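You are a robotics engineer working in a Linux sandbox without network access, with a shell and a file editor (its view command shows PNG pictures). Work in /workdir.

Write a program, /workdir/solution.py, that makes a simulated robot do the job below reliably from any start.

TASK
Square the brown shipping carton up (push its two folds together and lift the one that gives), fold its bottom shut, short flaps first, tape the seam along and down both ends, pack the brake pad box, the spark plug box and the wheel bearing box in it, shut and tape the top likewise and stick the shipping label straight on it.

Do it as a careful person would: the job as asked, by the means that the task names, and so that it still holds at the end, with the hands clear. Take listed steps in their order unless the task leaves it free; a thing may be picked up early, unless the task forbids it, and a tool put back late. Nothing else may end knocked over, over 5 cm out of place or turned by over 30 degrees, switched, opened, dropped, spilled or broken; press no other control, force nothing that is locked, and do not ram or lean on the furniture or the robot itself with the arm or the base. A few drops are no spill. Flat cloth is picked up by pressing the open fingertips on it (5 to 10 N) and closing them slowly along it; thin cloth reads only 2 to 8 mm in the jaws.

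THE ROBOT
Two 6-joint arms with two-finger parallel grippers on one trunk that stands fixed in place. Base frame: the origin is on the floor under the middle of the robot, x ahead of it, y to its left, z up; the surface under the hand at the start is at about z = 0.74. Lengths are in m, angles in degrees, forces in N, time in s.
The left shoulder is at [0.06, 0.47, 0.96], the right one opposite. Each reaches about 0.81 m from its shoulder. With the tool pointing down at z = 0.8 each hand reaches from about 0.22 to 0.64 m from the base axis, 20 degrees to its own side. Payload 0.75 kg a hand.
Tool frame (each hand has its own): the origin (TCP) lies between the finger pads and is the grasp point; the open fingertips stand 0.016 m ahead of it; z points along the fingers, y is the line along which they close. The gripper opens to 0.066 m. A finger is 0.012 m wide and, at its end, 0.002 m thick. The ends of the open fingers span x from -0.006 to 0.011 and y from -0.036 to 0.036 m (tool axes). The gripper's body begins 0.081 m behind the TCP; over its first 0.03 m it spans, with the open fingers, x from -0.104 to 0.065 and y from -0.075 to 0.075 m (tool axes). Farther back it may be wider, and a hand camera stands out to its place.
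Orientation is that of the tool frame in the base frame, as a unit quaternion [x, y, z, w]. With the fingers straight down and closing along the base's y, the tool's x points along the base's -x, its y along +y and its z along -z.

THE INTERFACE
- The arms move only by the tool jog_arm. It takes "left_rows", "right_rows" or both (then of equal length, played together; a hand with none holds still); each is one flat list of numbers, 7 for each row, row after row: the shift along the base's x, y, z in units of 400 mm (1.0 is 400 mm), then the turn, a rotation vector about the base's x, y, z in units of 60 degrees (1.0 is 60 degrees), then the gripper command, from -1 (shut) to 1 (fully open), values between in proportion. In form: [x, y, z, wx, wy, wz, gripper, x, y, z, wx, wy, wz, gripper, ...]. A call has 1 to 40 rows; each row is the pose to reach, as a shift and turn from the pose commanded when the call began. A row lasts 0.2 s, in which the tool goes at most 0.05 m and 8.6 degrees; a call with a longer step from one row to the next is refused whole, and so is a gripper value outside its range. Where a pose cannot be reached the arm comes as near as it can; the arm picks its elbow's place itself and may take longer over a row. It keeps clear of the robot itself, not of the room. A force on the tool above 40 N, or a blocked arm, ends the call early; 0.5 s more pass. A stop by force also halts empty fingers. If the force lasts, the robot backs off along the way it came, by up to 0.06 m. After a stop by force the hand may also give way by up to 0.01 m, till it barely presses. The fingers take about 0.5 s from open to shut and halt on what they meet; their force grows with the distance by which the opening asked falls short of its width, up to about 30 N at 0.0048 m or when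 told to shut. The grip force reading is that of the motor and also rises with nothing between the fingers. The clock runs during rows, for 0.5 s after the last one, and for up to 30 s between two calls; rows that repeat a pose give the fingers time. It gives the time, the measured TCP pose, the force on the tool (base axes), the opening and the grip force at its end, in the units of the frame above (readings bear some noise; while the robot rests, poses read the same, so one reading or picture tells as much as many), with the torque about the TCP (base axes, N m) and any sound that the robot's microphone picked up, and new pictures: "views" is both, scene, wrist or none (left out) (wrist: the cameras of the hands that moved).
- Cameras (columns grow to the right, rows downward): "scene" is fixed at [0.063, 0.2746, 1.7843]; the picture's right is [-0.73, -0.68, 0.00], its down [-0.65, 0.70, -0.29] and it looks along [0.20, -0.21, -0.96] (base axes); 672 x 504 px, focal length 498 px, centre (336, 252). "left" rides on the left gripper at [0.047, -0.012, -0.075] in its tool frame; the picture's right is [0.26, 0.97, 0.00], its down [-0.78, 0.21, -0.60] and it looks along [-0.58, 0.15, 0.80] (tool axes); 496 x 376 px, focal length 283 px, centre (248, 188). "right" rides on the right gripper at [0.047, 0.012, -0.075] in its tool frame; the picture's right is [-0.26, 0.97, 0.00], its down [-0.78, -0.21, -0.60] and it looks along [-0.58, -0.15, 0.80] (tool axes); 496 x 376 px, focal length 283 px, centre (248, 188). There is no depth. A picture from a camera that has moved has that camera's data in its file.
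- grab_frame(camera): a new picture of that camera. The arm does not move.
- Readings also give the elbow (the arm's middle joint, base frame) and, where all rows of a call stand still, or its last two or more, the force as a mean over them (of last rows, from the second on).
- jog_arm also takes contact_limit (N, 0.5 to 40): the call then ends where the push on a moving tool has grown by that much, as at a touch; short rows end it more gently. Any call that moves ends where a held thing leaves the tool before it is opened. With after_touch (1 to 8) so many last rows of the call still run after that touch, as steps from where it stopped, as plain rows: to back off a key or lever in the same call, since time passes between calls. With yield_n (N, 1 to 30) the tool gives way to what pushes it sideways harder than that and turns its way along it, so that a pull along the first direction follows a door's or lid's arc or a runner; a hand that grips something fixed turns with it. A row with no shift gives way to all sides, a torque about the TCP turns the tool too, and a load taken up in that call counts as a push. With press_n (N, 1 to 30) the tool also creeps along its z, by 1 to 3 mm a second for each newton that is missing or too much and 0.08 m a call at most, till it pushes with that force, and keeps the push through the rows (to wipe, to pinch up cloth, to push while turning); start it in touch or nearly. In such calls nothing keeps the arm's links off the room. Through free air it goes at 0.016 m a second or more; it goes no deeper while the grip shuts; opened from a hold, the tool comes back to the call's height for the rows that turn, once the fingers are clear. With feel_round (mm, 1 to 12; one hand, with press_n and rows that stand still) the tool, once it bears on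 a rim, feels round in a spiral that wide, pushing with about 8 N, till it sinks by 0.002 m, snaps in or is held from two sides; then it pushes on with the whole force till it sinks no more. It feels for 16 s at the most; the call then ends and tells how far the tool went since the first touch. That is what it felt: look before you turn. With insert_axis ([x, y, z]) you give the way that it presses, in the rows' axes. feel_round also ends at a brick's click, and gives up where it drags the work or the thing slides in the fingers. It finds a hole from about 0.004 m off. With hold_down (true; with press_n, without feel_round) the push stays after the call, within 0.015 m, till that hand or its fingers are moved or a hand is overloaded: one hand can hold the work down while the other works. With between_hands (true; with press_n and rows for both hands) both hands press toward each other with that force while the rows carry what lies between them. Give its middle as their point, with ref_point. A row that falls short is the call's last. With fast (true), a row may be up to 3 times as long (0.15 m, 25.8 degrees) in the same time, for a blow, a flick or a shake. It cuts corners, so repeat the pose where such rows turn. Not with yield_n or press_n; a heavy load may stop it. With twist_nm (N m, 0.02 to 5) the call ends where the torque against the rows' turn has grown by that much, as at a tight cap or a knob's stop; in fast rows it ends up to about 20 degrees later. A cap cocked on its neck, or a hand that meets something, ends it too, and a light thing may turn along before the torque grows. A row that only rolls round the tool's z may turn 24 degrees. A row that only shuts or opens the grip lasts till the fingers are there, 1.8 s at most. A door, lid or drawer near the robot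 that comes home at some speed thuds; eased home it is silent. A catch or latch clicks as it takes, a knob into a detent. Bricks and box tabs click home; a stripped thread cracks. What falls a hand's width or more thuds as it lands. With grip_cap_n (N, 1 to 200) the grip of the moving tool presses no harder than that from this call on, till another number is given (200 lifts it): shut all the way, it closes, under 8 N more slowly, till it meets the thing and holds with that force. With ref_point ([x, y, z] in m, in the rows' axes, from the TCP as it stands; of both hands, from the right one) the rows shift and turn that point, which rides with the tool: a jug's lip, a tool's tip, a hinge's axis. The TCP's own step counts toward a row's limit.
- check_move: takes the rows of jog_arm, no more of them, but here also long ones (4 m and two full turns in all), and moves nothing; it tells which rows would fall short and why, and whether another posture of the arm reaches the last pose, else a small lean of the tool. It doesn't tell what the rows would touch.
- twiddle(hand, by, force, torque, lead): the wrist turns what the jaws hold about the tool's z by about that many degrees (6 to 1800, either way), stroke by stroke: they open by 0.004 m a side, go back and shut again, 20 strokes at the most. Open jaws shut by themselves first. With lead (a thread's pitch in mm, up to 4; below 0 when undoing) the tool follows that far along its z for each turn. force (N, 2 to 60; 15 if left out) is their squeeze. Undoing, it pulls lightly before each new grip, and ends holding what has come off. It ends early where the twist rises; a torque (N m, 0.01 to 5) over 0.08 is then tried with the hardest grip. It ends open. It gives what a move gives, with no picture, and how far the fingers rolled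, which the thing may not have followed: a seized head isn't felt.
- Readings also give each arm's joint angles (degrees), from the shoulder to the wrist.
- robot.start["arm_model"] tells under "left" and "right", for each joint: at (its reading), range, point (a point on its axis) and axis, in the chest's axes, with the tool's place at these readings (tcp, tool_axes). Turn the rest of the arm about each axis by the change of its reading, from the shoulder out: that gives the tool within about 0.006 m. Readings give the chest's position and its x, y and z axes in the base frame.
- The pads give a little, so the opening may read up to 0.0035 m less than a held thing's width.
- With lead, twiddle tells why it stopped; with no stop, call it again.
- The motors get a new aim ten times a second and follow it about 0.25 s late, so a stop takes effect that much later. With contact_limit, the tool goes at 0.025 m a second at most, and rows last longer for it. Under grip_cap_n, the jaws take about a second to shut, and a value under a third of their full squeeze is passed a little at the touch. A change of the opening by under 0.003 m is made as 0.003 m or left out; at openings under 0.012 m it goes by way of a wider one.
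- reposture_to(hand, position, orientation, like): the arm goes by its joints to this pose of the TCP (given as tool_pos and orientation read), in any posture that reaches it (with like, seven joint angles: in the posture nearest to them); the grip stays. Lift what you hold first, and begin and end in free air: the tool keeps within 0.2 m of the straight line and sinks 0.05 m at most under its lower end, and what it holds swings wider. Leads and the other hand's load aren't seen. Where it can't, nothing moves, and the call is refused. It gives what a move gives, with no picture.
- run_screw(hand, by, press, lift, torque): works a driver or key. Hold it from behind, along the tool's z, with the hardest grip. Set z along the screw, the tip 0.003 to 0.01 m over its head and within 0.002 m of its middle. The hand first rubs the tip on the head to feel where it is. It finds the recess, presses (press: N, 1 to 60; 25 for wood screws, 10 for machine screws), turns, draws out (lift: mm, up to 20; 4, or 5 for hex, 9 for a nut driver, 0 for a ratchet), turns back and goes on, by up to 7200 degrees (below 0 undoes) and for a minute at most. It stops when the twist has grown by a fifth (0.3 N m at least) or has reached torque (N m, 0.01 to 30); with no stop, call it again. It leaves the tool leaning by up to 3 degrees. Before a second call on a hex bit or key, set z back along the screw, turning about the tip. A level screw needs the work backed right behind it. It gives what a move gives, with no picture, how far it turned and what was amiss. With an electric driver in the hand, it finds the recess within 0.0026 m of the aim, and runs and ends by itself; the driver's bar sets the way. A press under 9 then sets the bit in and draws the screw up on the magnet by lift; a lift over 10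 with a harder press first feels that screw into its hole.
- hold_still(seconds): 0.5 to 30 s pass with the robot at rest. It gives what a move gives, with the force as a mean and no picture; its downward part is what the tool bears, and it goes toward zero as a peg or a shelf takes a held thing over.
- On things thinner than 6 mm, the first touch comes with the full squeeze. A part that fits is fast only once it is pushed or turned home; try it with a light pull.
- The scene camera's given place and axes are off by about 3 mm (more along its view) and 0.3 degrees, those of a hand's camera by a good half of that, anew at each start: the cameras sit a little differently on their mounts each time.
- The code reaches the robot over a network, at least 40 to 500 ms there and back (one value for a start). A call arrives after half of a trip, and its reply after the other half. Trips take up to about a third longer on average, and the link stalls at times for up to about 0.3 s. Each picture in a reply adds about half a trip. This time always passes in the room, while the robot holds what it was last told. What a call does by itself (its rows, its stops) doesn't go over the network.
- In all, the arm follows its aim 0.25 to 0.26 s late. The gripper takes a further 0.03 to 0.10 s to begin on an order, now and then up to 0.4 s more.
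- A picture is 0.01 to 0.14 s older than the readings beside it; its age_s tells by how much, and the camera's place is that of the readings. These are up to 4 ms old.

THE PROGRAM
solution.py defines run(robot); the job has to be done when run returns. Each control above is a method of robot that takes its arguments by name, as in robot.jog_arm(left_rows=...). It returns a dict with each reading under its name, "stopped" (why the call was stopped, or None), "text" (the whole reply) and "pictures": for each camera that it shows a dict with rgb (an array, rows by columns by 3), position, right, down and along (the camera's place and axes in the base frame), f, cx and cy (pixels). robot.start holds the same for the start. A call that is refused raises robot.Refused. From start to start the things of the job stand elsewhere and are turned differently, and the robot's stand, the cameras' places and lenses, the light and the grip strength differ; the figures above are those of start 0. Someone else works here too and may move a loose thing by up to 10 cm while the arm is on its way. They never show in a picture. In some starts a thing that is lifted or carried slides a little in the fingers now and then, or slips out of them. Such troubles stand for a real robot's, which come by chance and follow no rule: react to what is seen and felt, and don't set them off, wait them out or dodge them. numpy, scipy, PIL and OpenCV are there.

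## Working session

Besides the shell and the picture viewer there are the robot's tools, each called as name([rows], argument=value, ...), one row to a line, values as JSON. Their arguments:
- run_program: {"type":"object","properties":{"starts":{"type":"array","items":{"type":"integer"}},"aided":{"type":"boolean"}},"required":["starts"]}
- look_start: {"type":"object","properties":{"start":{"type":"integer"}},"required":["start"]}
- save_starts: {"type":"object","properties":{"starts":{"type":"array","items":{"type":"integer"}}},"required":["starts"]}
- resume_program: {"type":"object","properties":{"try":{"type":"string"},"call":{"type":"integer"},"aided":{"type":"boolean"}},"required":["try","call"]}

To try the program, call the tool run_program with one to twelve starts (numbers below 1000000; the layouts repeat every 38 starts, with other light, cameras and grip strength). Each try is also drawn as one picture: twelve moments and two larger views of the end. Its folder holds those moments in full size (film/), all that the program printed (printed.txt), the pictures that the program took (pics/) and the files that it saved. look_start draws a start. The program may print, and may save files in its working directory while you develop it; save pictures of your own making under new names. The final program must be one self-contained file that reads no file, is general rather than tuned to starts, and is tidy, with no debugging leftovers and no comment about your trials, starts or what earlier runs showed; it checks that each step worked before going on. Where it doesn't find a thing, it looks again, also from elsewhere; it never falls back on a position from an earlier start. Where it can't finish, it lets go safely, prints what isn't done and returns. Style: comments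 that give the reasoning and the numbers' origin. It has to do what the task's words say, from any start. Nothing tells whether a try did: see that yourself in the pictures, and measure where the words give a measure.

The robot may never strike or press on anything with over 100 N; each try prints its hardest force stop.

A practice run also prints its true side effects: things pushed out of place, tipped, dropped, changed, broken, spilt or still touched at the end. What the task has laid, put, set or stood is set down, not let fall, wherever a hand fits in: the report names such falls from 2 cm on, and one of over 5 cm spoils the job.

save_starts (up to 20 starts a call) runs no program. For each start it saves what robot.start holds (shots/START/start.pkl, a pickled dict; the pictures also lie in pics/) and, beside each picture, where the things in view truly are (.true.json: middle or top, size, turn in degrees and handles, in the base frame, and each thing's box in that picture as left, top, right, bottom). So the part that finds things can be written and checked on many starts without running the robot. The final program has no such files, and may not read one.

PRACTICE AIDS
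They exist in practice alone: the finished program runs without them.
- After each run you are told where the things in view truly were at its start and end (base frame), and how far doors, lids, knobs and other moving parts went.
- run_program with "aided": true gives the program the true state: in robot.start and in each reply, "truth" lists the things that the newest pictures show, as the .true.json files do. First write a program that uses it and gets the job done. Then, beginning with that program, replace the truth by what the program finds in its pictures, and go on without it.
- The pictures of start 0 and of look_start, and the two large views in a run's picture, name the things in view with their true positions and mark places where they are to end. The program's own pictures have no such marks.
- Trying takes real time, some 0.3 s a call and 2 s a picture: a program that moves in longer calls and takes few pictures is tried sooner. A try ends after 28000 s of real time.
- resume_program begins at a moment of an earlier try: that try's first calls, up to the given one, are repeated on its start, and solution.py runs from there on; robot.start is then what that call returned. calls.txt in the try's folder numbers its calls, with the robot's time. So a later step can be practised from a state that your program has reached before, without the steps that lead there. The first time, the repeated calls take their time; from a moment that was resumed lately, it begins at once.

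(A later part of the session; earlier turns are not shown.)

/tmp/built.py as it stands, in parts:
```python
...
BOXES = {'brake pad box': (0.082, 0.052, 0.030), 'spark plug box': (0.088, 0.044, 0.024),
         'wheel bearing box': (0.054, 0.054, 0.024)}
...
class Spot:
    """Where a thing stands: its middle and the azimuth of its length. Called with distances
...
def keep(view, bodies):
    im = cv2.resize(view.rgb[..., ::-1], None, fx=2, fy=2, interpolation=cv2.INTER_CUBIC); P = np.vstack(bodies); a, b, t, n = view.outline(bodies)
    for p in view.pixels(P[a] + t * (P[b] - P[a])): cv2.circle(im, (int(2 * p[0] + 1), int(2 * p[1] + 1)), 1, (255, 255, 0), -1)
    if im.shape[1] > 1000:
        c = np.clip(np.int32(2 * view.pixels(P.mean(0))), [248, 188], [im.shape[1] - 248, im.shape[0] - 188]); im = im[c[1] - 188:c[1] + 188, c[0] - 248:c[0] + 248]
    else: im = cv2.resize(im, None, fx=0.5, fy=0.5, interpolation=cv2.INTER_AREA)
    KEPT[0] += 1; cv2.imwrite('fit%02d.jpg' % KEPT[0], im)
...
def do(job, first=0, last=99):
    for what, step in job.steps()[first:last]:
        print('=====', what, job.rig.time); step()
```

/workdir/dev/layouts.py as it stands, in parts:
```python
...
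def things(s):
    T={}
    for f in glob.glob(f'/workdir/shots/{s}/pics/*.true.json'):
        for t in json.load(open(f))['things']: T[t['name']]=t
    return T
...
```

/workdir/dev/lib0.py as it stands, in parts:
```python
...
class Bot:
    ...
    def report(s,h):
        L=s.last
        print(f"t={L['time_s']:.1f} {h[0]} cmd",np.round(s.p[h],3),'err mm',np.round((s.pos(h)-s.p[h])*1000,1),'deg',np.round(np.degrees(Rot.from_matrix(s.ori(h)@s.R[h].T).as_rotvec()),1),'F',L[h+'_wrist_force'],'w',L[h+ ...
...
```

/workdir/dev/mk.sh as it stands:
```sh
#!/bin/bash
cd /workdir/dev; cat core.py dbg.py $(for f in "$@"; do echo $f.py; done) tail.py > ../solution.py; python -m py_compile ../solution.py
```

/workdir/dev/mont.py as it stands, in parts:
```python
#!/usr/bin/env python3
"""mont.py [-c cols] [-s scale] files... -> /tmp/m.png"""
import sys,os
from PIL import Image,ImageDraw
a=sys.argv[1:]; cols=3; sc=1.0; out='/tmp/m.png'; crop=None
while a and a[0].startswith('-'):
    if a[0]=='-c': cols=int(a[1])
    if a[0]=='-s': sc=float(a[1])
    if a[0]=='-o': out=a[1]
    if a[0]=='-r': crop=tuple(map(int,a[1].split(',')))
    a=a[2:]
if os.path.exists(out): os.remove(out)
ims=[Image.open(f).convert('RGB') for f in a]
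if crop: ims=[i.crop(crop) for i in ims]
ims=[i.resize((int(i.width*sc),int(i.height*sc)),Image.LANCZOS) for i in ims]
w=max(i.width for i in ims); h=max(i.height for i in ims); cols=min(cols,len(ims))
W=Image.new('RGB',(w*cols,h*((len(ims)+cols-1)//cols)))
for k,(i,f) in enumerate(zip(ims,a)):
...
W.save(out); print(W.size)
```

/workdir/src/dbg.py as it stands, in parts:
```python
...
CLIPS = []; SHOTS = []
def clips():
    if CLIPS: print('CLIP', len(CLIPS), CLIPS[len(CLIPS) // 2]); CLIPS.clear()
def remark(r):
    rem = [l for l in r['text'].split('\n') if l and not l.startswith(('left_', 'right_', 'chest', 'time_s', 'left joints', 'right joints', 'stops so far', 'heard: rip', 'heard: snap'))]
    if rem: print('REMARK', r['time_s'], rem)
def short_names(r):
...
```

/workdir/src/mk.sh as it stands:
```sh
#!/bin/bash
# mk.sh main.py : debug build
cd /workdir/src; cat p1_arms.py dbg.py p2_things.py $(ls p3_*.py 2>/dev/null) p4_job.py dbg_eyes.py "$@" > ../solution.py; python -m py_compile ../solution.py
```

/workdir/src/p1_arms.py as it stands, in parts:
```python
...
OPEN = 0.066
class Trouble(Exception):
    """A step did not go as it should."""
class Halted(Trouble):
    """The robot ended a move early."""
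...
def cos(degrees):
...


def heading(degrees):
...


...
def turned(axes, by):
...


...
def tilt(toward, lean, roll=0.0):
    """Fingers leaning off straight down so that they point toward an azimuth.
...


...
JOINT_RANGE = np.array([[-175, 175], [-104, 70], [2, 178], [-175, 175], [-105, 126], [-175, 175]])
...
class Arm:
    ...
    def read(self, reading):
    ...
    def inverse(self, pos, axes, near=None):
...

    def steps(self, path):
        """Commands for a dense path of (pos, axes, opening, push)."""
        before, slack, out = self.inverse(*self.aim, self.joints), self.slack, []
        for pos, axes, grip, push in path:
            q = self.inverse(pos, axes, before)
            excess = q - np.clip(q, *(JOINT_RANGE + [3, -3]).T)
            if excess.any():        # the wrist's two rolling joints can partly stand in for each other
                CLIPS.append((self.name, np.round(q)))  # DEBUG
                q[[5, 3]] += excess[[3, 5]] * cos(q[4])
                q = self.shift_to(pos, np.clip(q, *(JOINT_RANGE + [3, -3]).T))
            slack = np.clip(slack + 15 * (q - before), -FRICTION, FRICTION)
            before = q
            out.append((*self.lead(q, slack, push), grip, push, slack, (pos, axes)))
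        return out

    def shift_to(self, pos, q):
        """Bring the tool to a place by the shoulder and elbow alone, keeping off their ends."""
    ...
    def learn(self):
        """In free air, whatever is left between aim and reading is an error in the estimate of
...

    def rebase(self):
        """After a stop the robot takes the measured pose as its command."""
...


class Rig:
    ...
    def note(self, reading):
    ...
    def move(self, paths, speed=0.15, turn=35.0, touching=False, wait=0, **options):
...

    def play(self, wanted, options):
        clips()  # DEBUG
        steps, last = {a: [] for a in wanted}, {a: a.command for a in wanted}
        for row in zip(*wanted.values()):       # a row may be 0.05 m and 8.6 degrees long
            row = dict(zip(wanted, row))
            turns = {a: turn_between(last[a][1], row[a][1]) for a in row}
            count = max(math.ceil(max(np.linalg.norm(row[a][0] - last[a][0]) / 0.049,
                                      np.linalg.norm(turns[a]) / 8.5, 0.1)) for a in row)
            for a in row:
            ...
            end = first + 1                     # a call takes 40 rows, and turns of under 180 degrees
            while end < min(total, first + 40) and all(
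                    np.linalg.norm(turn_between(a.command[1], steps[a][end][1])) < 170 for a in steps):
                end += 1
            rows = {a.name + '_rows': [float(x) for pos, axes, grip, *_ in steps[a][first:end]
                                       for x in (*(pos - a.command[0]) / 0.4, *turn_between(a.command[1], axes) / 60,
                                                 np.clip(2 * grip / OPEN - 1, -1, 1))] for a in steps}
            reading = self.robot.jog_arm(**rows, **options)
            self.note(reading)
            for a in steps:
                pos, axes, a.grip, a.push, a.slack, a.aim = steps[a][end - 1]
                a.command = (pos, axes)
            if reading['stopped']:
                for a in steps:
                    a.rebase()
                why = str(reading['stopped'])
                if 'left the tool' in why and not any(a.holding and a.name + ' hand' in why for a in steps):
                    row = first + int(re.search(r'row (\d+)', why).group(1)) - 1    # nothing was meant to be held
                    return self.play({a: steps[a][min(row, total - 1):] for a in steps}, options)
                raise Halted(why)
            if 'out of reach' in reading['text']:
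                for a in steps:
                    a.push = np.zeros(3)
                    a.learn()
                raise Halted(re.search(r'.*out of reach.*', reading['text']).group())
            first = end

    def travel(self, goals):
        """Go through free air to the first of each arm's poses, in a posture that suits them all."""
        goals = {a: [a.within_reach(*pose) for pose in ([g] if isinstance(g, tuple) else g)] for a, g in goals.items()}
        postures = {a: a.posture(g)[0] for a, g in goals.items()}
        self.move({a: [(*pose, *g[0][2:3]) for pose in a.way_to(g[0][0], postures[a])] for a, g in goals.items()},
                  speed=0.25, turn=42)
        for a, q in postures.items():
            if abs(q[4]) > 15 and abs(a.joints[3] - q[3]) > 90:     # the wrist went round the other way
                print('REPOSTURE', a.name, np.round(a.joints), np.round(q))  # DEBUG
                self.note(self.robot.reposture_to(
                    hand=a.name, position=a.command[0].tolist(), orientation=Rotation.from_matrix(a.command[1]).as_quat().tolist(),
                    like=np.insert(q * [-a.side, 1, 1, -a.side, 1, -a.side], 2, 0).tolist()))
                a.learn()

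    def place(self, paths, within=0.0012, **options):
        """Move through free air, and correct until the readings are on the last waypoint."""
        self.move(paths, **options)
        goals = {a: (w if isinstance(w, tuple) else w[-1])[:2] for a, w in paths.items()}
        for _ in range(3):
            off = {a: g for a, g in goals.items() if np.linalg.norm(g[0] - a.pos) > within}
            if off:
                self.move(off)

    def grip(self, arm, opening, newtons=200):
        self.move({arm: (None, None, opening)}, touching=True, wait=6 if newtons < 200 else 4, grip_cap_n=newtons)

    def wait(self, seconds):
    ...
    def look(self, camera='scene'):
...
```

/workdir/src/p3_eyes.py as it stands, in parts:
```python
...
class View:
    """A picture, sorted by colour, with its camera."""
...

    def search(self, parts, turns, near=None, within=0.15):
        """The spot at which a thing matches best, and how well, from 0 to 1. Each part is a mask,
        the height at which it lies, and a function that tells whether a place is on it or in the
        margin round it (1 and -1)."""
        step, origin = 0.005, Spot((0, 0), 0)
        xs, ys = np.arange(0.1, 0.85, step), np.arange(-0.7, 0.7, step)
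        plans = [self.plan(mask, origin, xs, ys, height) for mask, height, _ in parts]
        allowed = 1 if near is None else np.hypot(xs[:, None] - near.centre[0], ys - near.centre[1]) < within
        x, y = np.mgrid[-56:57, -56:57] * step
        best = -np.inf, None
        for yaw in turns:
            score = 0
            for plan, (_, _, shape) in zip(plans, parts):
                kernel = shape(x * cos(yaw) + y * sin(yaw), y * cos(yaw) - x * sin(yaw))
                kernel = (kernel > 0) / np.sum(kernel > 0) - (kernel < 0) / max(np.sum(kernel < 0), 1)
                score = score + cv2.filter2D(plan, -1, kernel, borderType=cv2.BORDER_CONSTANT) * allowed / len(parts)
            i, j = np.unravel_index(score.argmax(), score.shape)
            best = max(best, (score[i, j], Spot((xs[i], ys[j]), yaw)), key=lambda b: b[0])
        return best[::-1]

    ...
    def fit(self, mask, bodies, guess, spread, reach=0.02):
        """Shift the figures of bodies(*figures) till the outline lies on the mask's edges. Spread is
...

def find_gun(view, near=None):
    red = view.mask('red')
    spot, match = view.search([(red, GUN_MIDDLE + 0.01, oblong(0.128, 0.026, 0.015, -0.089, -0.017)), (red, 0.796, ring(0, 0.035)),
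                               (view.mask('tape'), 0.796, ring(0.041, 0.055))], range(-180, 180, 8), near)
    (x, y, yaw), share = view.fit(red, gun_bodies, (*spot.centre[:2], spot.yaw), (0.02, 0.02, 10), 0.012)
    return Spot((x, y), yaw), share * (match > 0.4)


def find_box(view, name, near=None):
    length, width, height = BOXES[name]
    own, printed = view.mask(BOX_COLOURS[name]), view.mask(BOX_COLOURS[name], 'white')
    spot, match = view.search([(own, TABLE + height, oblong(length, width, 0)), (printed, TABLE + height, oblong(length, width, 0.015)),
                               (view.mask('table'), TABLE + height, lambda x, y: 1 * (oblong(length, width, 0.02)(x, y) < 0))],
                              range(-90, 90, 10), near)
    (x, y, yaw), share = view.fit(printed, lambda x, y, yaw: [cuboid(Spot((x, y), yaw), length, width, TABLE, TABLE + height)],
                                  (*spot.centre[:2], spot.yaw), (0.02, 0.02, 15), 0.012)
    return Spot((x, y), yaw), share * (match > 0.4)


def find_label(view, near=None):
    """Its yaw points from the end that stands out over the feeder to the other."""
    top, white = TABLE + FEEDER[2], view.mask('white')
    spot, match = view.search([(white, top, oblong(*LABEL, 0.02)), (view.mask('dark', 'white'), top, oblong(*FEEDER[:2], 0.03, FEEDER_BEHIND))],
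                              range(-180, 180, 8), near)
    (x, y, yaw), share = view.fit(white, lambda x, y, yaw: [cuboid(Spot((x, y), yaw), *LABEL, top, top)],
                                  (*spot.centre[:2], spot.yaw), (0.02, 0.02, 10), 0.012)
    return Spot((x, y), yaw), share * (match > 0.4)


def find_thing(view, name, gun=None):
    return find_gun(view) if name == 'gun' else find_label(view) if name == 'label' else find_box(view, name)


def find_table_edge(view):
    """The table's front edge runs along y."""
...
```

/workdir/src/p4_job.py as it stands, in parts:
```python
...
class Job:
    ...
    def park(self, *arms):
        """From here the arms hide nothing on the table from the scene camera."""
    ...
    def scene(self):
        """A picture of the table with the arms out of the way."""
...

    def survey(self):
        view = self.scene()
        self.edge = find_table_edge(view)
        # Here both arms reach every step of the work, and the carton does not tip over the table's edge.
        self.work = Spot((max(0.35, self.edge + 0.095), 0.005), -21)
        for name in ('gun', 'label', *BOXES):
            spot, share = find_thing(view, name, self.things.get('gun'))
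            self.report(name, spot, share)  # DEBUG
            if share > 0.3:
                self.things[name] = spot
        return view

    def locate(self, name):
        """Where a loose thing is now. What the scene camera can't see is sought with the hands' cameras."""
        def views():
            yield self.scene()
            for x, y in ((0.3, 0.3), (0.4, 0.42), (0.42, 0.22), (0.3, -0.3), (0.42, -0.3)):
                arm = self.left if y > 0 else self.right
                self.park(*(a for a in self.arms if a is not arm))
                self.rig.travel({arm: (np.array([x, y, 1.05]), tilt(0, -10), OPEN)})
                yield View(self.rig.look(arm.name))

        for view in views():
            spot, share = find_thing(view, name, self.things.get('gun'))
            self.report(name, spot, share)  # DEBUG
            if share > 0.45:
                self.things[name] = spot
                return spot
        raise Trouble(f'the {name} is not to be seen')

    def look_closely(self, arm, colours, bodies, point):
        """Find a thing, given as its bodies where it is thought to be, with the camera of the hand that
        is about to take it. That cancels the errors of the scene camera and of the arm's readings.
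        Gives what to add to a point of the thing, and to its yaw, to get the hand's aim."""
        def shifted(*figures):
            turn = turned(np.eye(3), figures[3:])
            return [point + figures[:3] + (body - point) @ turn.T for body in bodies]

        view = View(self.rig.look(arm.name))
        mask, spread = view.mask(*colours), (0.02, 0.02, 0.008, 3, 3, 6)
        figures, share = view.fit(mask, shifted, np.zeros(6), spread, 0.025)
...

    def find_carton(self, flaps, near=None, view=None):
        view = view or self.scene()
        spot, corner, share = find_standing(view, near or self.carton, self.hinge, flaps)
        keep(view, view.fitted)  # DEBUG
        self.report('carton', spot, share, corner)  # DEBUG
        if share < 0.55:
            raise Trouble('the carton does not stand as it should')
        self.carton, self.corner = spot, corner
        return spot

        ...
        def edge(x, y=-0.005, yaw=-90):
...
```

```bash
cd /workdir; for s in 7 1 30 20 25; do echo "## $s"; grep -v '^\s*$' runs/073_start$s/printed.txt | grep -v '^ *[~^]*$' | sed "s/\[ /[/g" | cut -c1-260 | tail -22 | grep -v '^SEE \(brake\|spark\|wheel\|label\)' | grep -v 'File\|^    '; done; python dev/mont.py -c 5 -s 0.7 runs/073_start*/fit01.jpg
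```

```text
## 7
SEE gun (0.4767,-0.3791,12.1) 0.90  
CLIP 1 ('right', array([ 9.,  -8., 128.,   4.,  27., 174.]))
close [ 2.  16. -11.] [0.5 -1.3  2. ] 0.7
REMARK 25.7 ["right hand out of reach, approached as far as the arm can: row 1 (row 1: the arm can't take that pose from this posture; short by 0.019 m and 1.0 degrees)"]
call last):
<run_path>.Halted: right hand out of reach, approached as far as the arm can: row 1 (row 1: the arm can't take that pose from this posture; short by 0.019 m and 1.0 degrees)
## 1
close [-2. -2.  3.] [-0.8 -4.6  0.4] 0.83
CLIP 1 ('right', array([14.,   2., 156.,   7., -12., 176.]))
CLIP 1 ('right', array([14.,   2., 156.,   7., -12., 176.]))
CLIP 5 ('right', array([14.,  10., 157.,   5., -20., 178.]))
CLIP 5 ('right', array([16.,  15., 156.,   9., -24., 172.]))
  r lag [0 0 0] F [-4 -2  4] at [0.35  -0.402  0.757] q [16  15 156  10 -24 172]
width 0.0222
CLIP 1 ('right', array([ 14.,  -34.,  125.,   -2.,   56., -177.]))
  r lag [0 0 0] F [-3 -1 -8] at [0.526 -0.405  1.044] q [ 16  -34  125   -5   57 -171]
  r lag [0 0 0] F [0 -9 -9] at [0.221 0.049 1.002] q [85  12  65 -29  60  12]
-- hover | rol -136 -6 2 | lag 0 0 0 | F 3 -8 -9 | psi 20 TRUE -129 17 -6 psi 20 | box 0 0 w21.8 
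CLIP 2 ('right', array([ 13.,  -35.,  128.,   -1.,   45., -178.]))
CLIP 2 ('right', array([13.,   1., 157.,   2., -19., 179.]))
CLIP 2 ('right', array([13.,  11., 157.,   2., -29., 179.]))
CLIP 1 ('right', array([13.,  11., 157.,   2., -29., 179.]))
CLIP 1 ('right', array([13.,  11., 157.,   2., -29., 179.]))
CLIP 9 ('right', array([14.,  17., 157.,   4., -34., 177.]))
CLIP 5 ('right', array([13.,  21., 156.,   1., -38., 180.]))
CLIP 4 ('right', array([13.,   6., 157.,   2., -24., 179.]))
CLIP 1 ('right', array([ 13.,  -29.,  145.,   -2.,   23., -177.]))
  r lag [0 0 0] F [-1  0 -3] at [0.372 -0.401  0.958] q [ 14  -29  145   -6   23 -173]
SEE gun (0.4103,-0.3761,14.1) 0.93 err 3 5 1 
## 30
close [-2.  8. -3.] [1.7 -5.  -2.2] 0.8
CLIP 1 ('right', array([17.,  23., 135.,  12., -12., 172.]))
CLIP 1 ('right', array([17.,  23., 135.,  12., -12., 172.]))
CLIP 1 ('right', array([17.,  23., 135.,  12., -12., 172.]))
CLIP 1 ('right', array([17.,  23., 135.,  12., -12., 172.]))
CLIP 5 ('right', array([16.,  24., 135.,  10., -12., 174.]))
  r lag [-1  1 -1] F [-1 -1  0] at [0.447 -0.364  0.752] q [17  23 135  14 -12 170]
width 0.0218
CLIP 1 ('right', array([16.,  22., 135.,  12., -10., 172.]))
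REMARK 31.7 ["right hand out of reach, approached as far as the arm can: row 7 (row 7: the arm can't take that pose from this posture; short by 0.005 m and 0.0 degrees)"]
t recent call last):
<run_path>.Halted: right hand out of reach, approached as far as the arm can: row 7 (row 7: the arm can't take that pose from this posture; short by 0.005 m and 0.0 degrees)
## 20
SEE gun (0.4932,-0.4054,-138.8) 0.34 err 59 44 28 
SEE gun (0.4930,-0.4053,-138.5) 0.34 err 59 44 29 
SEE gun (0.3141,0.2389,-37.2) 0.00 err -120 688 40 
SEE gun (0.4343,0.1640,-63.3) 0.00 err 0 613 14 
SEE gun (0.3995,0.2091,174.4) 0.00 err -34 658 -19 
SEE gun (0.4173,-0.4325,18.2) 0.51 err -17 17 5 
close [60. -25.  -2.] [-4.8 -0.7 -6.5] 0.48
Traceback (most recent call last):
<run_path>.Trouble: it is not where it was seen
## 25
SEE gun (0.6057,-0.3645,-12.6) 0.98  
SEE gun (0.6056,-0.3644,-12.5) 0.97  
close [-6.  9. -6.] [-0.9 -1.9  5. ] 0.81
  r lag [-1  0  0] F [-4 -3  4] at [0.563 -0.362  0.748] q [18  36 107 -64  15 -95]
width 0.022
  r lag [0 0 0] F [1  0 -8] at [0.728 -0.417  1.032] q [ 18    9   85  -17   57 -149]
  r lag [0 0 0] F [0 -8 -9] at [0.221 0.052 1.005] q [85  12  64 -29  61  12]
-- hover | rol -137 -3 5 | lag 0 0 0 | F 3 -7 -9 | psi 20 TRUE -145 4 0 psi 16 | box 0 0 w21.8 
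  r lag [0 0 0] F [1  0 -4] at [0.565 -0.361  0.95 ] q [ 19   11  105  -35   30 -128]
SEE gun (0.6094,-0.3641,-11.0) 0.98  
(1735, 263)
```

View /tmp/m.png

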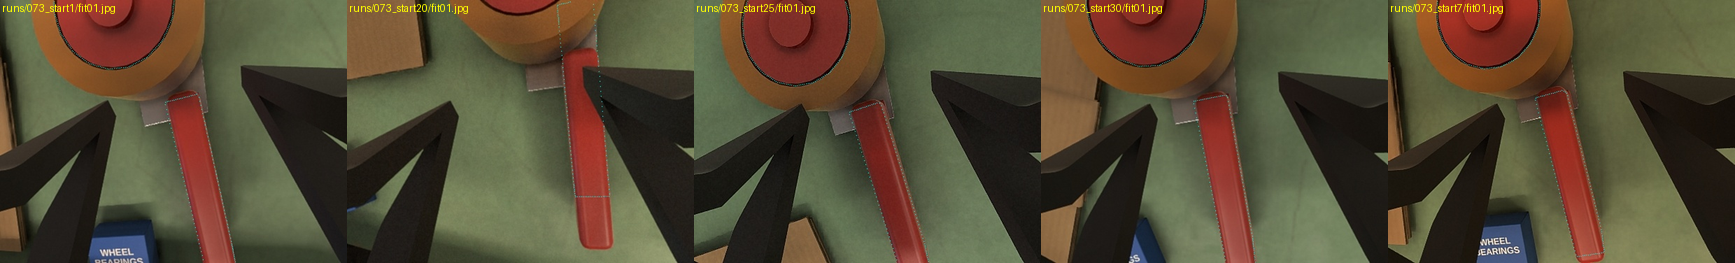

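```bash
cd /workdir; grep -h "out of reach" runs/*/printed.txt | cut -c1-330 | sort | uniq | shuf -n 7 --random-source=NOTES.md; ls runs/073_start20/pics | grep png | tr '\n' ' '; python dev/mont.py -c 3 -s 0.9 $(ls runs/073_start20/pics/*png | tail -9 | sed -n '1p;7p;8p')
```

```text
REMARK 9.4 ['left hand out of reach, approached as far as the arm can: row 3 (row 3: joint 6 at its end (1 is at the shoulder); short by 0.006 m and 1.0 degrees)']
REMARK 503.4 ['left hand out of reach, approached as far as the arm can: row 1 (row 1: the arm would meet the other arm; short by 0.014 m and 1.0 degrees)']
REMARK 439.8 ["right hand out of reach, approached as far as the arm can: row 9 (row 9: the arm can't take that pose from this posture; short by 0.005 m and 2.0 degrees)"]
right hand out of reach, approached as far as the arm can: row 5 (row 5: the arm is stretched; short by 0.024 m and 0.0 degrees)
    raise Halted(re.search(r'.*out of reach.*', reading['text']).group())
REMARK 8.1 ['left hand out of reach, approached as far as the arm can: row 1 (row 1: joint 6 at its end (1 is at the shoulder); short by 0.019 m and 1.0 degrees)']
REMARK 7.9 ['left hand out of reach, approached as far as the arm can: row 1 (row 1: joint 6 at its end (1 is at the shoulder); short by 0.009 m and 1.0 degrees)']
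000_left.png 000_right.png 000_scene.png 003_scene.png 004_scene.png 005_scene.png 008_left.png 010_left.png 013_left.png 017_right.png 025_right.png (1812, 453)
```

View /tmp/m.png

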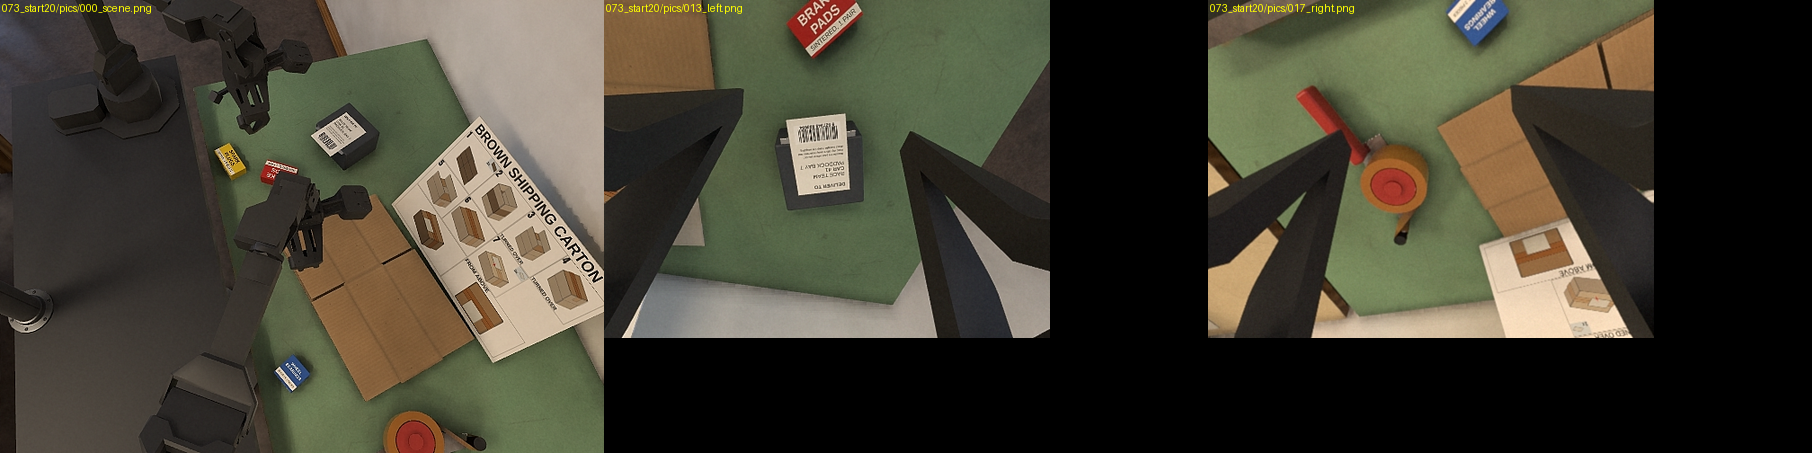

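```bash
cd /workdir; grep -h -o "approached as far.*" runs/*/printed.txt | sed 's/[0-9.]\+/N/g' | cut -c1-250 | sort | uniq -c | sort -rn | head -12; grep -h -o "approached as far as the arm can: rows\? [0-9][^(]*(" runs/*/printed.txt | sort | uniq -c | sort -rn | head -20 | tr '\n' ';'; tail -3 runs/073_start30/calls.txt | cut -c1-250; grep -h REMARK runs/0[5-7]*/printed.txt | grep -v "out of reach" | sed 's/[0-9.]\+/N/g' | cut -c1-230 | sort | uniq -c | sort -rn | head
```

```text
     13 approached as far as the arm can: row N (row N: joint N at its end (N is at the shoulder); short by N m and N degrees)']
      5 approached as far as the arm can: row N (row N: the arm can't take that pose from this posture; short by N m and N degrees)"]
      4 approached as far as the arm can: row N (row N: the arm would meet the other arm; short by N m and N degrees)']
      3 approached as far as the arm can: row N (row N: the arm would meet the robot's body; short by N m and N degrees)"]
      2 approached as far as the arm can: row N (row N: the arm is stretched; short by N m and N degrees)']
      2 approached as far as the arm can: row N (row N: the arm can't take that pose from this posture; short by N m and N degrees)
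      1 approached as far as the arm can: row N (row N: the arm would meet the robot's body; short by N m and N degrees)
      1 approached as far as the arm can: row N (row N: the arm is stretched; short by N m and N degrees)
     12 approached as far as the arm can: row 1 (;      3 approached as far as the arm can: row 6 (;      3 approached as far as the arm can: row 2 (;      2 approached as far as the arm can: row 9 (;      2 approached as far as the arm can: row 7 (;      2 approached as far as the arm can: row 5 (;      2 approached as far as the arm can: row 3 (;      1 approached as far as the arm can: row 4 (;      1 approached as far as the arm can: row 25 (;      1 approached as far as the arm can: row 22 (;      1 approached as far as the arm can: row 13 (;      1 approached as far as the arm can: row 11 (;12 27.2 s jog_arm
13 29.0 s jog_arm
14 31.7 s jog_arm
      7 REMARK N ['stopped in row N (right hand): the force on the tool passed its limit at N N (the readings are from after the stop); the commanded pose is now the measured one']
      2 REMARK N ['stopped in row N (right hand): the force on the tool passed its limit at N N (the readings are from after the stop) (hand on the other arm); the commanded pose is now the measured one']
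      1 REMARK N ['stopped in row N (left hand): the force on the tool passed its limit at N N (the readings are from after the stop); the commanded pose is now the measured one']
      1 REMARK N ['stopped in row N (left hand): the force on the tool passed its limit at N N (the readings are from after the stop) (hand on the other arm); the commanded pose is now the measured one']
      1 REMARK N ['heard: thud']
      1 REMARK N ['heard: snap, rip, snap']
      1 REMARK N ['heard: snap, rip']
```

```bash
cd /workdir; python - <<'E'
p='src/p1_arms.py'; s=open(p).read()
a=s.index("            q = self.inverse(pos, axes, before)\n"); b=s.index("            slack = np.clip(slack + 15")
s=s[:a]+"            q = self.follow(pos, axes, before)\n"+s[b:]
s=s.replace('''    def steps(self, path):''','''    def follow(self, pos, axes, before):
        """The joint angles for the next pose of a path. With the wrist nearly straight, its two rolling
        joints would whirl against each other, and the robot gives up. One can stand in for the other
        there, so they are kept slow and off their ends at the cost of a slight turn of the hand."""
        q = self.inverse(pos, axes, before)
        pace, limit = 8 + abs(q[4]), 172 - 30 / (1 + abs(q[4]))
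        roll = np.clip(q[3], before[3] - pace, before[3] + pace)
        last = q[5] + (q[3] - roll) * cos(q[4])
        roll = np.clip(roll + (last - np.clip(last, -limit, limit)) * cos(q[4]), -limit, limit)
        eased = np.r_[q[:3], roll, q[4] * cos(q[3] - roll), np.clip(q[5] + (q[3] - roll) * cos(q[4]), -limit, limit)]
        eased = np.clip(eased, *(JOINT_RANGE + [2, -2]).T)
        if not np.allclose(eased, q): CLIPS.append((self.name, np.round(q), np.round(eased)))  # DEBUG
        return q if np.allclose(eased, q) else self.shift_to(pos, eased)

    def steps(self, path):''')
s=s.replace("    def play(self, wanted, options):","    def play(self, wanted, options, patience=4):")
a=s.index("            self.note(reading)\n            for a in steps:"); b=s.index("    def travel(self, goals):")
s=s[:a]+'''            self.note(reading)
            short = re.search(r'(left|right) hand out of reach.*?row (\\d+).*', reading['text'])
            if short:
                end = first + int(short.group(2))
            for a in steps:
                pos, axes, a.grip, a.push, a.slack, a.aim = steps[a][end - 1]
                a.command = (pos, axes)
            if reading['stopped']:
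                for a in steps:
                    a.rebase()
                why = str(reading['stopped'])
                if 'left the tool' not in why or any(a.holding and a.name + ' hand' in why for a in steps):
                    raise Halted(why)
                row = first + int(re.search(r'row (\\d+)', why).group(1)) - 1        # nothing was meant to be held
                return self.play({a: steps[a][min(row, total - 1):] for a in steps}, options, patience)
            if short:                           # that ended the call; the rows after it may well be reached
                getattr(self, short.group(1)).learn()
                if not patience:
                    raise Halted(short.group())
                return self.play({a: steps[a][end:] for a in steps}, options, patience - 1)
            first = end

'''+s[b:]
s=s.replace('''            if off:
                self.move(off)
''','''            if off:
                self.move(off)
        if any(np.linalg.norm(g[0] - a.pos) > 0.01 for a, g in goals.items()):
            raise Halted('a hand does not get to its place')
''')
s=s.replace("def clips","def clips")
open(p,'w').write(s)

p='src/dbg.py'; s=open(p).read()
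s=s.replace("if CLIPS: print('CLIP', len(CLIPS), CLIPS[len(CLIPS) // 2]); CLIPS.clear()","""if CLIPS:
        c = max(CLIPS, key=lambda c: np.abs(c[1] - c[2]).max())
        if np.abs(c[1] - c[2]).max() > 12: print('CLIP', len(CLIPS), c[0][0], c[1][3:].astype(int), c[2][3:].astype(int))
        CLIPS.clear()""")
open(p,'w').write(s)

p='src/p3_eyes.py'; s=open(p).read()
s=s.replace("def find_thing(view, name, gun=None):","def find_thing(view, name):")
s=s.replace("def find_gun(view, near=None):","def find_gun(view):").replace("range(-180, 180, 8), near)","range(-180, 180, 8))")
s=s.replace("def find_box(view, name, near=None):","def find_box(view, name):").replace("range(-90, 90, 10), near)","range(-90, 90, 10))")
s=s.replace("def find_label(view, near=None):","def find_label(view):")
s=s.replace("def search(self, parts, turns, near=None, within=0.15):","def search(self, parts, turns):")
s=s.replace("        allowed = 1 if near is None else np.hypot(xs[:, None] - near.centre[0], ys - near.centre[1]) < within\n","").replace(" * allowed / len(parts)"," / len(parts)")
open(p,'w').write(s)

p='src/p4_job.py'; s=open(p).read()
a=s.index("    def survey(self):"); b=s.index("    def find_carton(")
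s=s[:a]+'''    def survey(self):
        view = self.scene()
        self.edge = find_table_edge(view)
        # Here both arms reach every step of the work, and the carton does not tip over the table's edge.
        self.work = Spot((max(0.35, self.edge + 0.095), 0.005), -21)
        for name in ('gun', 'label', *BOXES):
            self.locate(name, view)
        return view

    def locate(self, name, view=None):
        """Where a loose thing is now. What the scene camera can't see is sought with the hands'
        cameras, beginning where the likeliest match was."""
        spot, share = find_thing(view or self.scene(), name)
        self.report(name, spot, share)  # DEBUG
        outlooks = [np.array([x, y * side, 1.05]) for x, y in ((0.3, 0.25), (0.42, 0.25), (0.3, 0.42), (0.42, 0.42)) for side in (1, -1)]
        outlooks.sort(key=lambda place: np.linalg.norm(place + 0.05 * X - spot.centre))
        while share < 0.5:
            if not outlooks:
                raise Trouble(f'the {name} is not to be seen')
            arm = self.left if outlooks[0][1] > 0 else self.right
            self.park(*(a for a in self.arms if a is not arm))
            self.rig.travel({arm: (outlooks.pop(0), tilt(0, -10), OPEN)})
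            spot, share = find_thing(View(self.rig.look(arm.name)), name)
            self.report(name, spot, share)  # DEBUG
        self.things[name] = spot
        return spot

    def look_closely(self, arm, colours, bodies, point):
        """Find a thing, given as its bodies where it is thought to be, with the camera of the hand that
        is about to take it. That cancels the errors of the scene camera and of the arm's readings.
        Gives what to add to a point of the thing, and to its yaw, to get the hand's aim."""
        def shifted(*figures):
            turn = turned(np.eye(3), figures[3:])
            return [point + figures[:3] + (body - point) @ turn.T for body in bodies]

        view = View(self.rig.look(arm.name))
        mask, spread, best = view.mask(*colours), (0.03, 0.03, 0.006, 3, 3, 8), (None, -1)
        for first in [np.zeros(3)] + [0.022 * heading(a) for a in range(0, 360, 60)]:
            best = max(best, view.fit(mask, shifted, np.r_[first, 0, 0, 0], spread, 0.02), key=lambda fit: fit[1])
            if best[1] > 0.78:
                break
        figures, share = best
        print('close', np.round(figures[:3] * 1000), np.round(figures[3:], 1), round(share, 2))  # DEBUG
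        self.keep(view, shifted(*figures))  # DEBUG
        if share < 0.5 or np.linalg.norm(figures[:3]) > 0.045:
            raise Trouble('it is not where it was seen')
        return arm.pos + (point + figures[:3] - arm.pos) @ turned(np.eye(3), figures[3:]) - point, figures[5]

'''+s[b:]
open(p,'w').write(s)
E
cat > /tmp/main.py <<'E'

@guarded
def run(robot):
    j = Job(robot); do(j)
E
src/mk.sh /tmp/main.py; cd dev; (python mock.py 7 & python mock.py 30; wait) | cut -c1-400
```

```text
7 | 878 | [] | 01r:9@1.06 02r:9@1.06 08l:7@0.98 | 04e the bottom/630 R room -16 j5@90 | 05 carton over/232 R room 1 j5@0 | 07rake pad box/108 L near 0.004 label@34 | 12tape the top/634 R room -16 j5@94 | 13the label on/333 L carton 0.002@124 | 13the label on/333 R room 1 j5@0, carton -0.006@216
30 | 930 | ['slide', 'box bra[-43.  25.]'] | 01r:9@1.06 02r:9@1.06 08l:7@0.98 | 04e the bottom/655 R room -132 j5@98 | 12tape the top/660 R room -132 j5@102 | 13the label on/337 L carton 0.002@128 | 13the label on/337 R carton -0.006@220
```

```bash
cd /workdir; sed -i 's/out.append((\*self.lead(q, slack, push), grip, push, slack, (pos, axes)))/out.append((*self.lead(q, slack, push), grip, push, slack, self.forward(q)))/' src/p1_arms.py; src/mk.sh /tmp/main.py; cd dev; (python mock.py 7 & python mock.py 30; wait) | cut -c1-300
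```

```text
7 | 877 | [] | 01r:9@1.06 02r:9@1.06 08l:7@0.98 | 07rake pad box/108 L near 0.004 label@34 | 13the label on/333 L carton 0.002@124 | 13the label on/333 R carton -0.006@216
30 | 920 | ['slide', 'box bra[-43.  25.]'] | 01r:9@1.06 02r:9@1.06 08l:7@0.98 | 13the label on/337 L carton 0.002@128 | 13the label on/337 R carton -0.006@220
```

run_program(starts=[14,7], aided=true)

```text
start 14: the program ran to its end; ended at 67 s after 33 calls; force stops 0; side effects: none; picture: runs/074_start14/film.png
truly, at the start (base frame, m): brown shipping carton middle [0.408, 0.105, 0.742], turned -90.0 degrees; brake pad box middle [0.298, 0.289, 0.755], turned -132.0 degrees; brown shipping carton inside top [0.363, 0.105, 0.828], turned -90.0 degrees; spark plug box middle [0.37, 0.435, 0.752], turned 118.0 degrees; wheel bearing box middle [0.273, -0.29, 0.752], turned -84.0 degrees; shipping label middle [0.493, 0.355, 0.815], turned -90.0 degrees; brown shipping carton back bottom flap middle [0.314, -0.065, 0.752], turned to 0.0 degrees (shut 90.0, open 0.0); label feeder middle [0.519, 0.355, 0.777], turned -90.0 degrees; brown shipping carton back wall middle [0.408, -0.065, 0.752], turned to 178.0 degrees (shut 90.0, open 0.0); brown shipping carton front bottom flap middle [0.314, 0.105, 0.742], turned to 0.0 degrees (shut 90.0, open 0.0); brown shipping carton left bottom flap middle [0.318, 0.14, 0.749], turned to 0.0 degrees (shut 90.0, open 0.0); brown shipping carton left wall middle [0.408, 0.14, 0.749], turned to 2.0 degrees (shut 90.0, open 0.0); brown shipping carton back top flap middle [0.502, -0.065, 0.752], turned to 0.0 degrees (shut 90.0, open 0.0); brown shipping carton front top flap middle [0.502, 0.105, 0.742], turned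 to 0.0 degrees (shut 90.0, open 0.0); brown shipping carton left top flap middle [0.498, 0.14, 0.749], turned to 0.0 degrees (shut 90.0, open 0.0); red tape gun middle [0.432, -0.331, 0.769], turned 10.0 degrees
truly, at the end (base frame, m): brown shipping carton middle [0.207, 0.414, 0.875], turned -88.0 degrees; brake pad box middle [0.314, 0.324, 0.755], turned -152.0 degrees; brown shipping carton inside top [0.286, 0.416, 0.933], turned -88.0 degrees; spark plug box middle [0.37, 0.435, 0.752], turned 118.0 degrees; wheel bearing box middle [0.273, -0.29, 0.752], turned -84.0 degrees; shipping label middle [0.493, 0.355, 0.815], turned -90.0 degrees; brown shipping carton left bottom flap middle [0.268, 0.5, 0.976], turned to -0.9 degrees (shut 90.0, open 0.0); brown shipping carton front bottom flap middle [0.191, 0.413, 0.967], turned to -1.2 degrees (shut 90.0, open 0.0); brown shipping carton left wall middle [0.282, 0.5, 0.887], turned to 63.0 degrees (shut 90.0, open 0.0); brown shipping carton back bottom flap middle [0.348, 0.341, 0.992], turned to -0.0 degrees (shut 90.0, open 0.0); brown shipping carton left top flap middle [0.296, 0.5, 0.798], turned to 0.5 degrees (shut 90.0, open 0.0); brown shipping carton back wall middle [0.363, 0.342, 0.899], turned to 117.0 degrees (shut 90.0, open 0.0); brown shipping carton front top flap middle [0.223, 0.414, 0.782], turned to 1.2 degrees (shut 90.0, open 0.0); brown shipping carton right bottom flap middle [0.274, 0.256, 0.976], turned to 0.0 degrees (shut 90.0, open 0.0); brown shipping carton right wall middle [0.288, 0.256, 0.887], turned to 63.0 degrees (shut 90.0, open 0.0); brown shipping carton back top flap middle [0.378, 0.342, 0.807], turned to 0.1 degrees (shut 90.0, open 0.0)
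truly, parts that move: brown shipping carton back bottom flap turns from 90 (shut) to 0 (open) degrees: 0 at the start, 0 to 0 on the way, -0 at the end; brown shipping carton back wall turns from 90 (shut) to 0 (open) degrees: 178 at the start, 45.8 to 178 on the way, 117 at the end; brown shipping carton front bottom flap turns from 90 (shut) to 0 (open) degrees: 0 at the start, -1.2 to 0.4 on the way, -1.2 at the end; brown shipping carton left bottom flap turns from 90 (shut) to 0 (open) degrees: 0 at the start, -13.4 to 0.3 on the way, -0.9 at the end; brown shipping carton left wall turns from 90 (shut) to 0 (open) degrees: 2 at the start, 2 to 134.2 on the way, 63 at the end; brown shipping carton back top flap turns from 90 (shut) to 0 (open) degrees: 0 at the start, 0 to 0.1 on the way, 0.1 at the end; brown shipping carton front top flap turns from 90 (shut) to 0 (open) degrees: 0 at the start, 0 to 7.4 on the way, 1.2 at the end; brown shipping carton left top flap turns from 90 (shut) to 0 (open) degrees: 0 at the start, -0.9 to 0.5 on the way, 0.5 at the end

start 7: the program ran to its end; ended at 59 s after 29 calls; force stops 0; side effects: sp carton is still touched; sp carton back is still touched; sp carton left bottom is still touched; sp carton back bottom is still touched; sp carton right bottom is still touched; sp carton front bottom is still touched; picture: runs/074_start7/film.png
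truly, at the start (base frame, m): brown shipping carton middle [0.458, 0.055, 0.742], turned -90.0 degrees; brake pad box middle [0.442, 0.303, 0.755], turned 40.0 degrees; brown shipping carton inside top [0.413, 0.055, 0.828], turned -90.0 degrees; spark plug box middle [0.332, 0.224, 0.752], turned 38.0 degrees; wheel bearing box middle [0.323, -0.34, 0.752], turned -84.0 degrees; shipping label middle [0.543, 0.305, 0.815], turned -90.0 degrees; brown shipping carton back bottom flap middle [0.364, -0.115, 0.752], turned to 0.0 degrees (shut 90.0, open 0.0); brown shipping carton back wall middle [0.458, -0.115, 0.752], turned to 178.0 degrees (shut 90.0, open 0.0); brown shipping carton front bottom flap middle [0.364, 0.055, 0.742], turned to 0.0 degrees (shut 90.0, open 0.0); brown shipping carton left bottom flap middle [0.368, 0.09, 0.749], turned to 0.0 degrees (shut 90.0, open 0.0); brown shipping carton left wall middle [0.458, 0.09, 0.749], turned to 2.0 degrees (shut 90.0, open 0.0); brown shipping carton back top flap middle [0.552, -0.115, 0.752], turned to 0.0 degrees (shut 90.0, open 0.0); label feeder middle [0.569, 0.305, 0.777], turned -90.0 degrees; brown shipping carton left top flap middle [0.548, 0.09, 0.749], turned to 0.0 degrees (shut 90.0, open 0.0); brown shipping carton front top flap middle [0.552, 0.055, 0.742], turned to 0.0 degrees (shut 90.0, open 0.0); red tape gun middle [0.482, -0.381, 0.769], turned 10.0 degrees
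truly, at the end (base frame, m): brown shipping carton middle [0.408, 0.042, 0.874], turned -110.0 degrees; brake pad box middle [0.442, 0.303, 0.755], turned 40.0 degrees; brown shipping carton inside top [0.472, 0.015, 0.943], turned -110.0 degrees; spark plug box middle [0.332, 0.224, 0.752], turned 38.0 degrees; wheel bearing box middle [0.323, -0.34, 0.752], turned -84.0 degrees; shipping label middle [0.543, 0.305, 0.815], turned -90.0 degrees; brown shipping carton left bottom flap middle [0.489, 0.109, 0.99], turned to -1.5 degrees (shut 90.0, open 0.0); brown shipping carton left wall middle [0.515, 0.103, 0.904], turned to 72.2 degrees (shut 90.0, open 0.0); brown shipping carton right bottom flap middle [0.405, -0.12, 0.977], turned to -0.1 degrees (shut 90.0, open 0.0); brown shipping carton back bottom flap middle [0.512, -0.059, 1.011], turned to -1.9 degrees (shut 90.0, open 0.0); brown shipping carton back wall middle [0.538, -0.063, 0.921], turned to 107.8 degrees (shut 90.0, open 0.0); brown shipping carton right wall middle [0.432, -0.125, 0.891], turned to 72.2 degrees (shut 90.0, open 0.0); brown shipping carton front bottom flap middle [0.381, 0.046, 0.964], turned to 0.6 degrees (shut 90.0, open 0.0); brown shipping carton left top flap middle [0.542, 0.099, 0.819], turned to -1.4 degrees (shut 90.0, open 0.0); brown shipping carton right top flap middle [0.459, -0.129, 0.805], turned to 1.3 degrees (shut 90.0, open 0.0); brown shipping carton back top flap middle [0.567, -0.069, 0.832], turned to -1.4 degrees (shut 90.0, open 0.0)
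truly, parts that move: brown shipping carton back bottom flap turns from 90 (shut) to 0 (open) degrees: 0 at the start, -2.2 to 0 on the way, -1.9 at the end; brown shipping carton back wall turns from 90 (shut) to 0 (open) degrees: 178 at the start, 107.6 to 178 on the way, 107.8 at the end; brown shipping carton front bottom flap turns from 90 (shut) to 0 (open) degrees: 0 at the start, -2.6 to 0.6 on the way, 0.6 at the end; brown shipping carton left bottom flap turns from 90 (shut) to 0 (open) degrees: 0 at the start, -1.7 to 0 on the way, -1.5 at the end; brown shipping carton left wall turns from 90 (shut) to 0 (open) degrees: 2 at the start, 2 to 72.4 on the way, 72.2 at the end; brown shipping carton back top flap turns from 90 (shut) to 0 (open) degrees: 0 at the start, -1.9 to 0 on the way, -1.4 at the end; brown shipping carton left top flap turns from 90 (shut) to 0 (open) degrees: 0 at the start, -8.6 to 0 on the way, -1.4 at the end; brown shipping carton front top flap turns from 90 (shut) to 0 (open) degrees: 0 at the start, 0 to 15.6 on the way, 15.6 at the end
```

```bash
cd /workdir; cat > dev/p.sh <<'E'
#!/bin/bash
# p.sh run start [from-regex] [width]
f=/workdir/runs/$(printf %03d $((10#$1)))_start$2/printed.txt; [ -f $f ] || f=$(ls /workdir/runs/$(printf %03d $((10#$1)))*/printed.txt | head -1)
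grep -v '^\s*$' $f | grep -v '^ *[~^]*$' | sed -n "/${3:-.}/,\$p" | grep -v '^SEE \(brake\|spark\|wheel\|label\|gun\).* \(0\.[7-9].\|1\.00\)\( \|$\)' | grep -v '^  File\|^    ' | sed "s/ q \[[^]]*\]//g; s/ tilt 90//; s/ at \[[^]]*\]//g; s/\[ */[/g; s/'//g; s/  */ /g" | cut -c1-${4:-190}
E
chmod +x dev/p.sh; dev/p.sh 74 14; echo; dev/p.sh 74 7 | tail -32
```

```text
===== square the carton up 0.0
SEE flat (0.4194,0.0165,-89.6) 0.91 
table [-0.0004 0.0014]
-- (8, 0) l lag [1 4 0] F [5 11 -3] r lag [5 -1 6] F [6 -10 -4]
 t 27.6 ang 6.0 [0.407, 0.101, 0.742] yaw -91.0 tilt 0 {} 
-- (22, 0) l lag [1 4 -2] F [1 10 0] r lag [4 -1 4] F [0 -12 -2]
 t 29.5 ang 20.9 [0.408, 0.095, 0.743] yaw -91.0 tilt 0 {} 
-- (29, 20) l lag [4 6 1] F [5 0 -5] r lag [6 -5 4] F [6 1 -1]
 t 32.4 ang 34.8 [0.335, 0.079, 0.787] yaw -91.0 tilt 18 {} 
-- (39, 40) l lag [1 0 1] F [3 0 -5] r lag [3 1 6] F [-3 -4 -1]
 t 35.9 ang 38.5 [0.267, 0.06, 0.829] yaw -95.0 tilt 39 {} 
-- (49, 60) l lag [1 1 -1] F [0 4 -3] r lag [4 -1 1] F [-4 -4 0]
 t 39.2 ang 49.8 [0.328, 0.056, 0.852] yaw -93.0 tilt 55 {} 
-- (54, 70) l lag [1 2 -3] F [-7 5 4] r lag [3 -2 0] F [-6 -5 0]
 t 41.5 ang 56.9 [0.359, 0.051, 0.863] yaw -94.0 tilt 65 {} 
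-- (62, 90) l lag [-6 2 -15] F [-6 6 11] r lag [0 1 -1] F [-6 -6 1]
 t 44.5 ang 66.8 [0.386, 0.042, 0.873] yaw -106.0 tilt 81 {left bot: -2} 
-- (90, 90) l lag [-5 -1 -11] F [5 3 5] r lag [4 -4 -1] F [-5 -3 1]
 t 48.0 ang 93.6 [0.339, 0.036, 0.869] yaw -121.0 tilt 77 {left bot: -2} 
-- (130, 90) l lag [-6 -1 -9] F [4 2 3] r lag [5 -7 0] F [-1 -3 1]
 t 50.8 ang 134.2 [0.309, -0.001, 0.869] yaw -136.0 tilt 73 {} 
-- squared l lag [0 0 0] F [0 -2 -5] r lag [0 0 0] F [-10 -5 -2]
 t 57.1 ang 89.9 [0.274, 0.086, 0.995] yaw -118.0 tilt 71 {left bot: -13} 
SEE carton (0.4503,-0.0668,-2.8) 0.09 err 165 -445 -5 corner 90.3 true 63.0 {}
Traceback (most recent call last):
<run_path>.Trouble: the carton does not stand as it should

===== square the carton up 0.0
SEE spark (0.3249,0.2224,40.8) 0.59 err -7 -2 3 
SEE flat (0.4526,-0.0318,-89.1) 0.84 
table [0.0002 -0.0026]
-- (8, 0) l lag [1 3 0] F [6 11 0] r lag [2 -1 4] F [7 -11 -2]
 t 31.4 ang 6.8 [0.458, 0.052, 0.742] yaw -90.0 tilt 0 {} 
-- (22, 0) l lag [1 3 1] F [4 10 -1] r lag [1 0 2] F [-1 -13 -2]
 t 33.8 ang 21.9 [0.458, 0.046, 0.742] yaw -90.0 tilt 0 {} 
-- (29, 20) l lag [2 6 1] F [4 -1 -5] r lag [5 -6 2] F [6 0 -2]
 t 37.5 ang 42.5 [0.372, 0.049, 0.782] yaw -91.0 tilt 15 {} 
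-- (39, 40) l lag [0 1 2] F [3 1 -4] r lag [3 -2 3] F [-4 -4 -1]
 t 41.8 ang 44.4 [0.263, 0.057, 0.833] yaw -93.0 tilt 42 {} 
-- (49, 60) l lag [0 1 0] F [-2 2 -4] r lag [4 -2 1] F [-5 -6 0]
 t 45.7 ang 43.7 [0.338, 0.054, 0.855] yaw -87.0 tilt 58 {} 
-- (54, 70) l lag [-1 1 -2] F [-6 6 3] r lag [4 -2 -1] F [-7 -5 1]
 t 48.6 ang 47.9 [0.37, 0.048, 0.865] yaw -87.0 tilt 67 {} 
-- (62, 90) l lag [-16 -11 -14] F [-5 13 12] r lag [-12 9 -20] F [-1 -9 12]
 t 52.0 ang 47.2 [0.411, 0.047, 0.872] yaw -96.0 tilt 86 {back bot: -2, left top: -9, right bot: -2, right top: 4} 
-- (90, 90) l lag [-24 -26 -11] F [3 18 10] r lag [-35 29 -34] F [1 -16 21]
 t 56.0 ang 59.1 [0.397, 0.045, 0.868] yaw -102.0 tilt 76 {back bot: -2, front bot: -3, left top: -5, right top: 7} 
REMARK 58.6 [stopped in row 6 (left hand): the arm was blocked (hand on something outside); the commanded pose is now the measured one]
 line 873, in square
<run_path>.Halted: stopped in row 6 (left hand): the arm was blocked (hand on something outside); the commanded pose is now the measured one
```

```bash
cd /workdir; ls runs/074_start14/pics | grep png | tr '\n' ' '; python dev/mont.py -c 5 -s 0.85 -r 140,60,560,460 $(ls runs/074_start14/pics/*scene.png | sed -n '3,12p')
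```

```text
000_left.png 000_right.png 000_scene.png 003_scene.png 015_scene.png 017_scene.png 019_scene.png 021_scene.png 023_scene.png 025_scene.png 027_scene.png 029_scene.png 031_scene.png 035_scene.png 039_scene.png (1785, 680)
```

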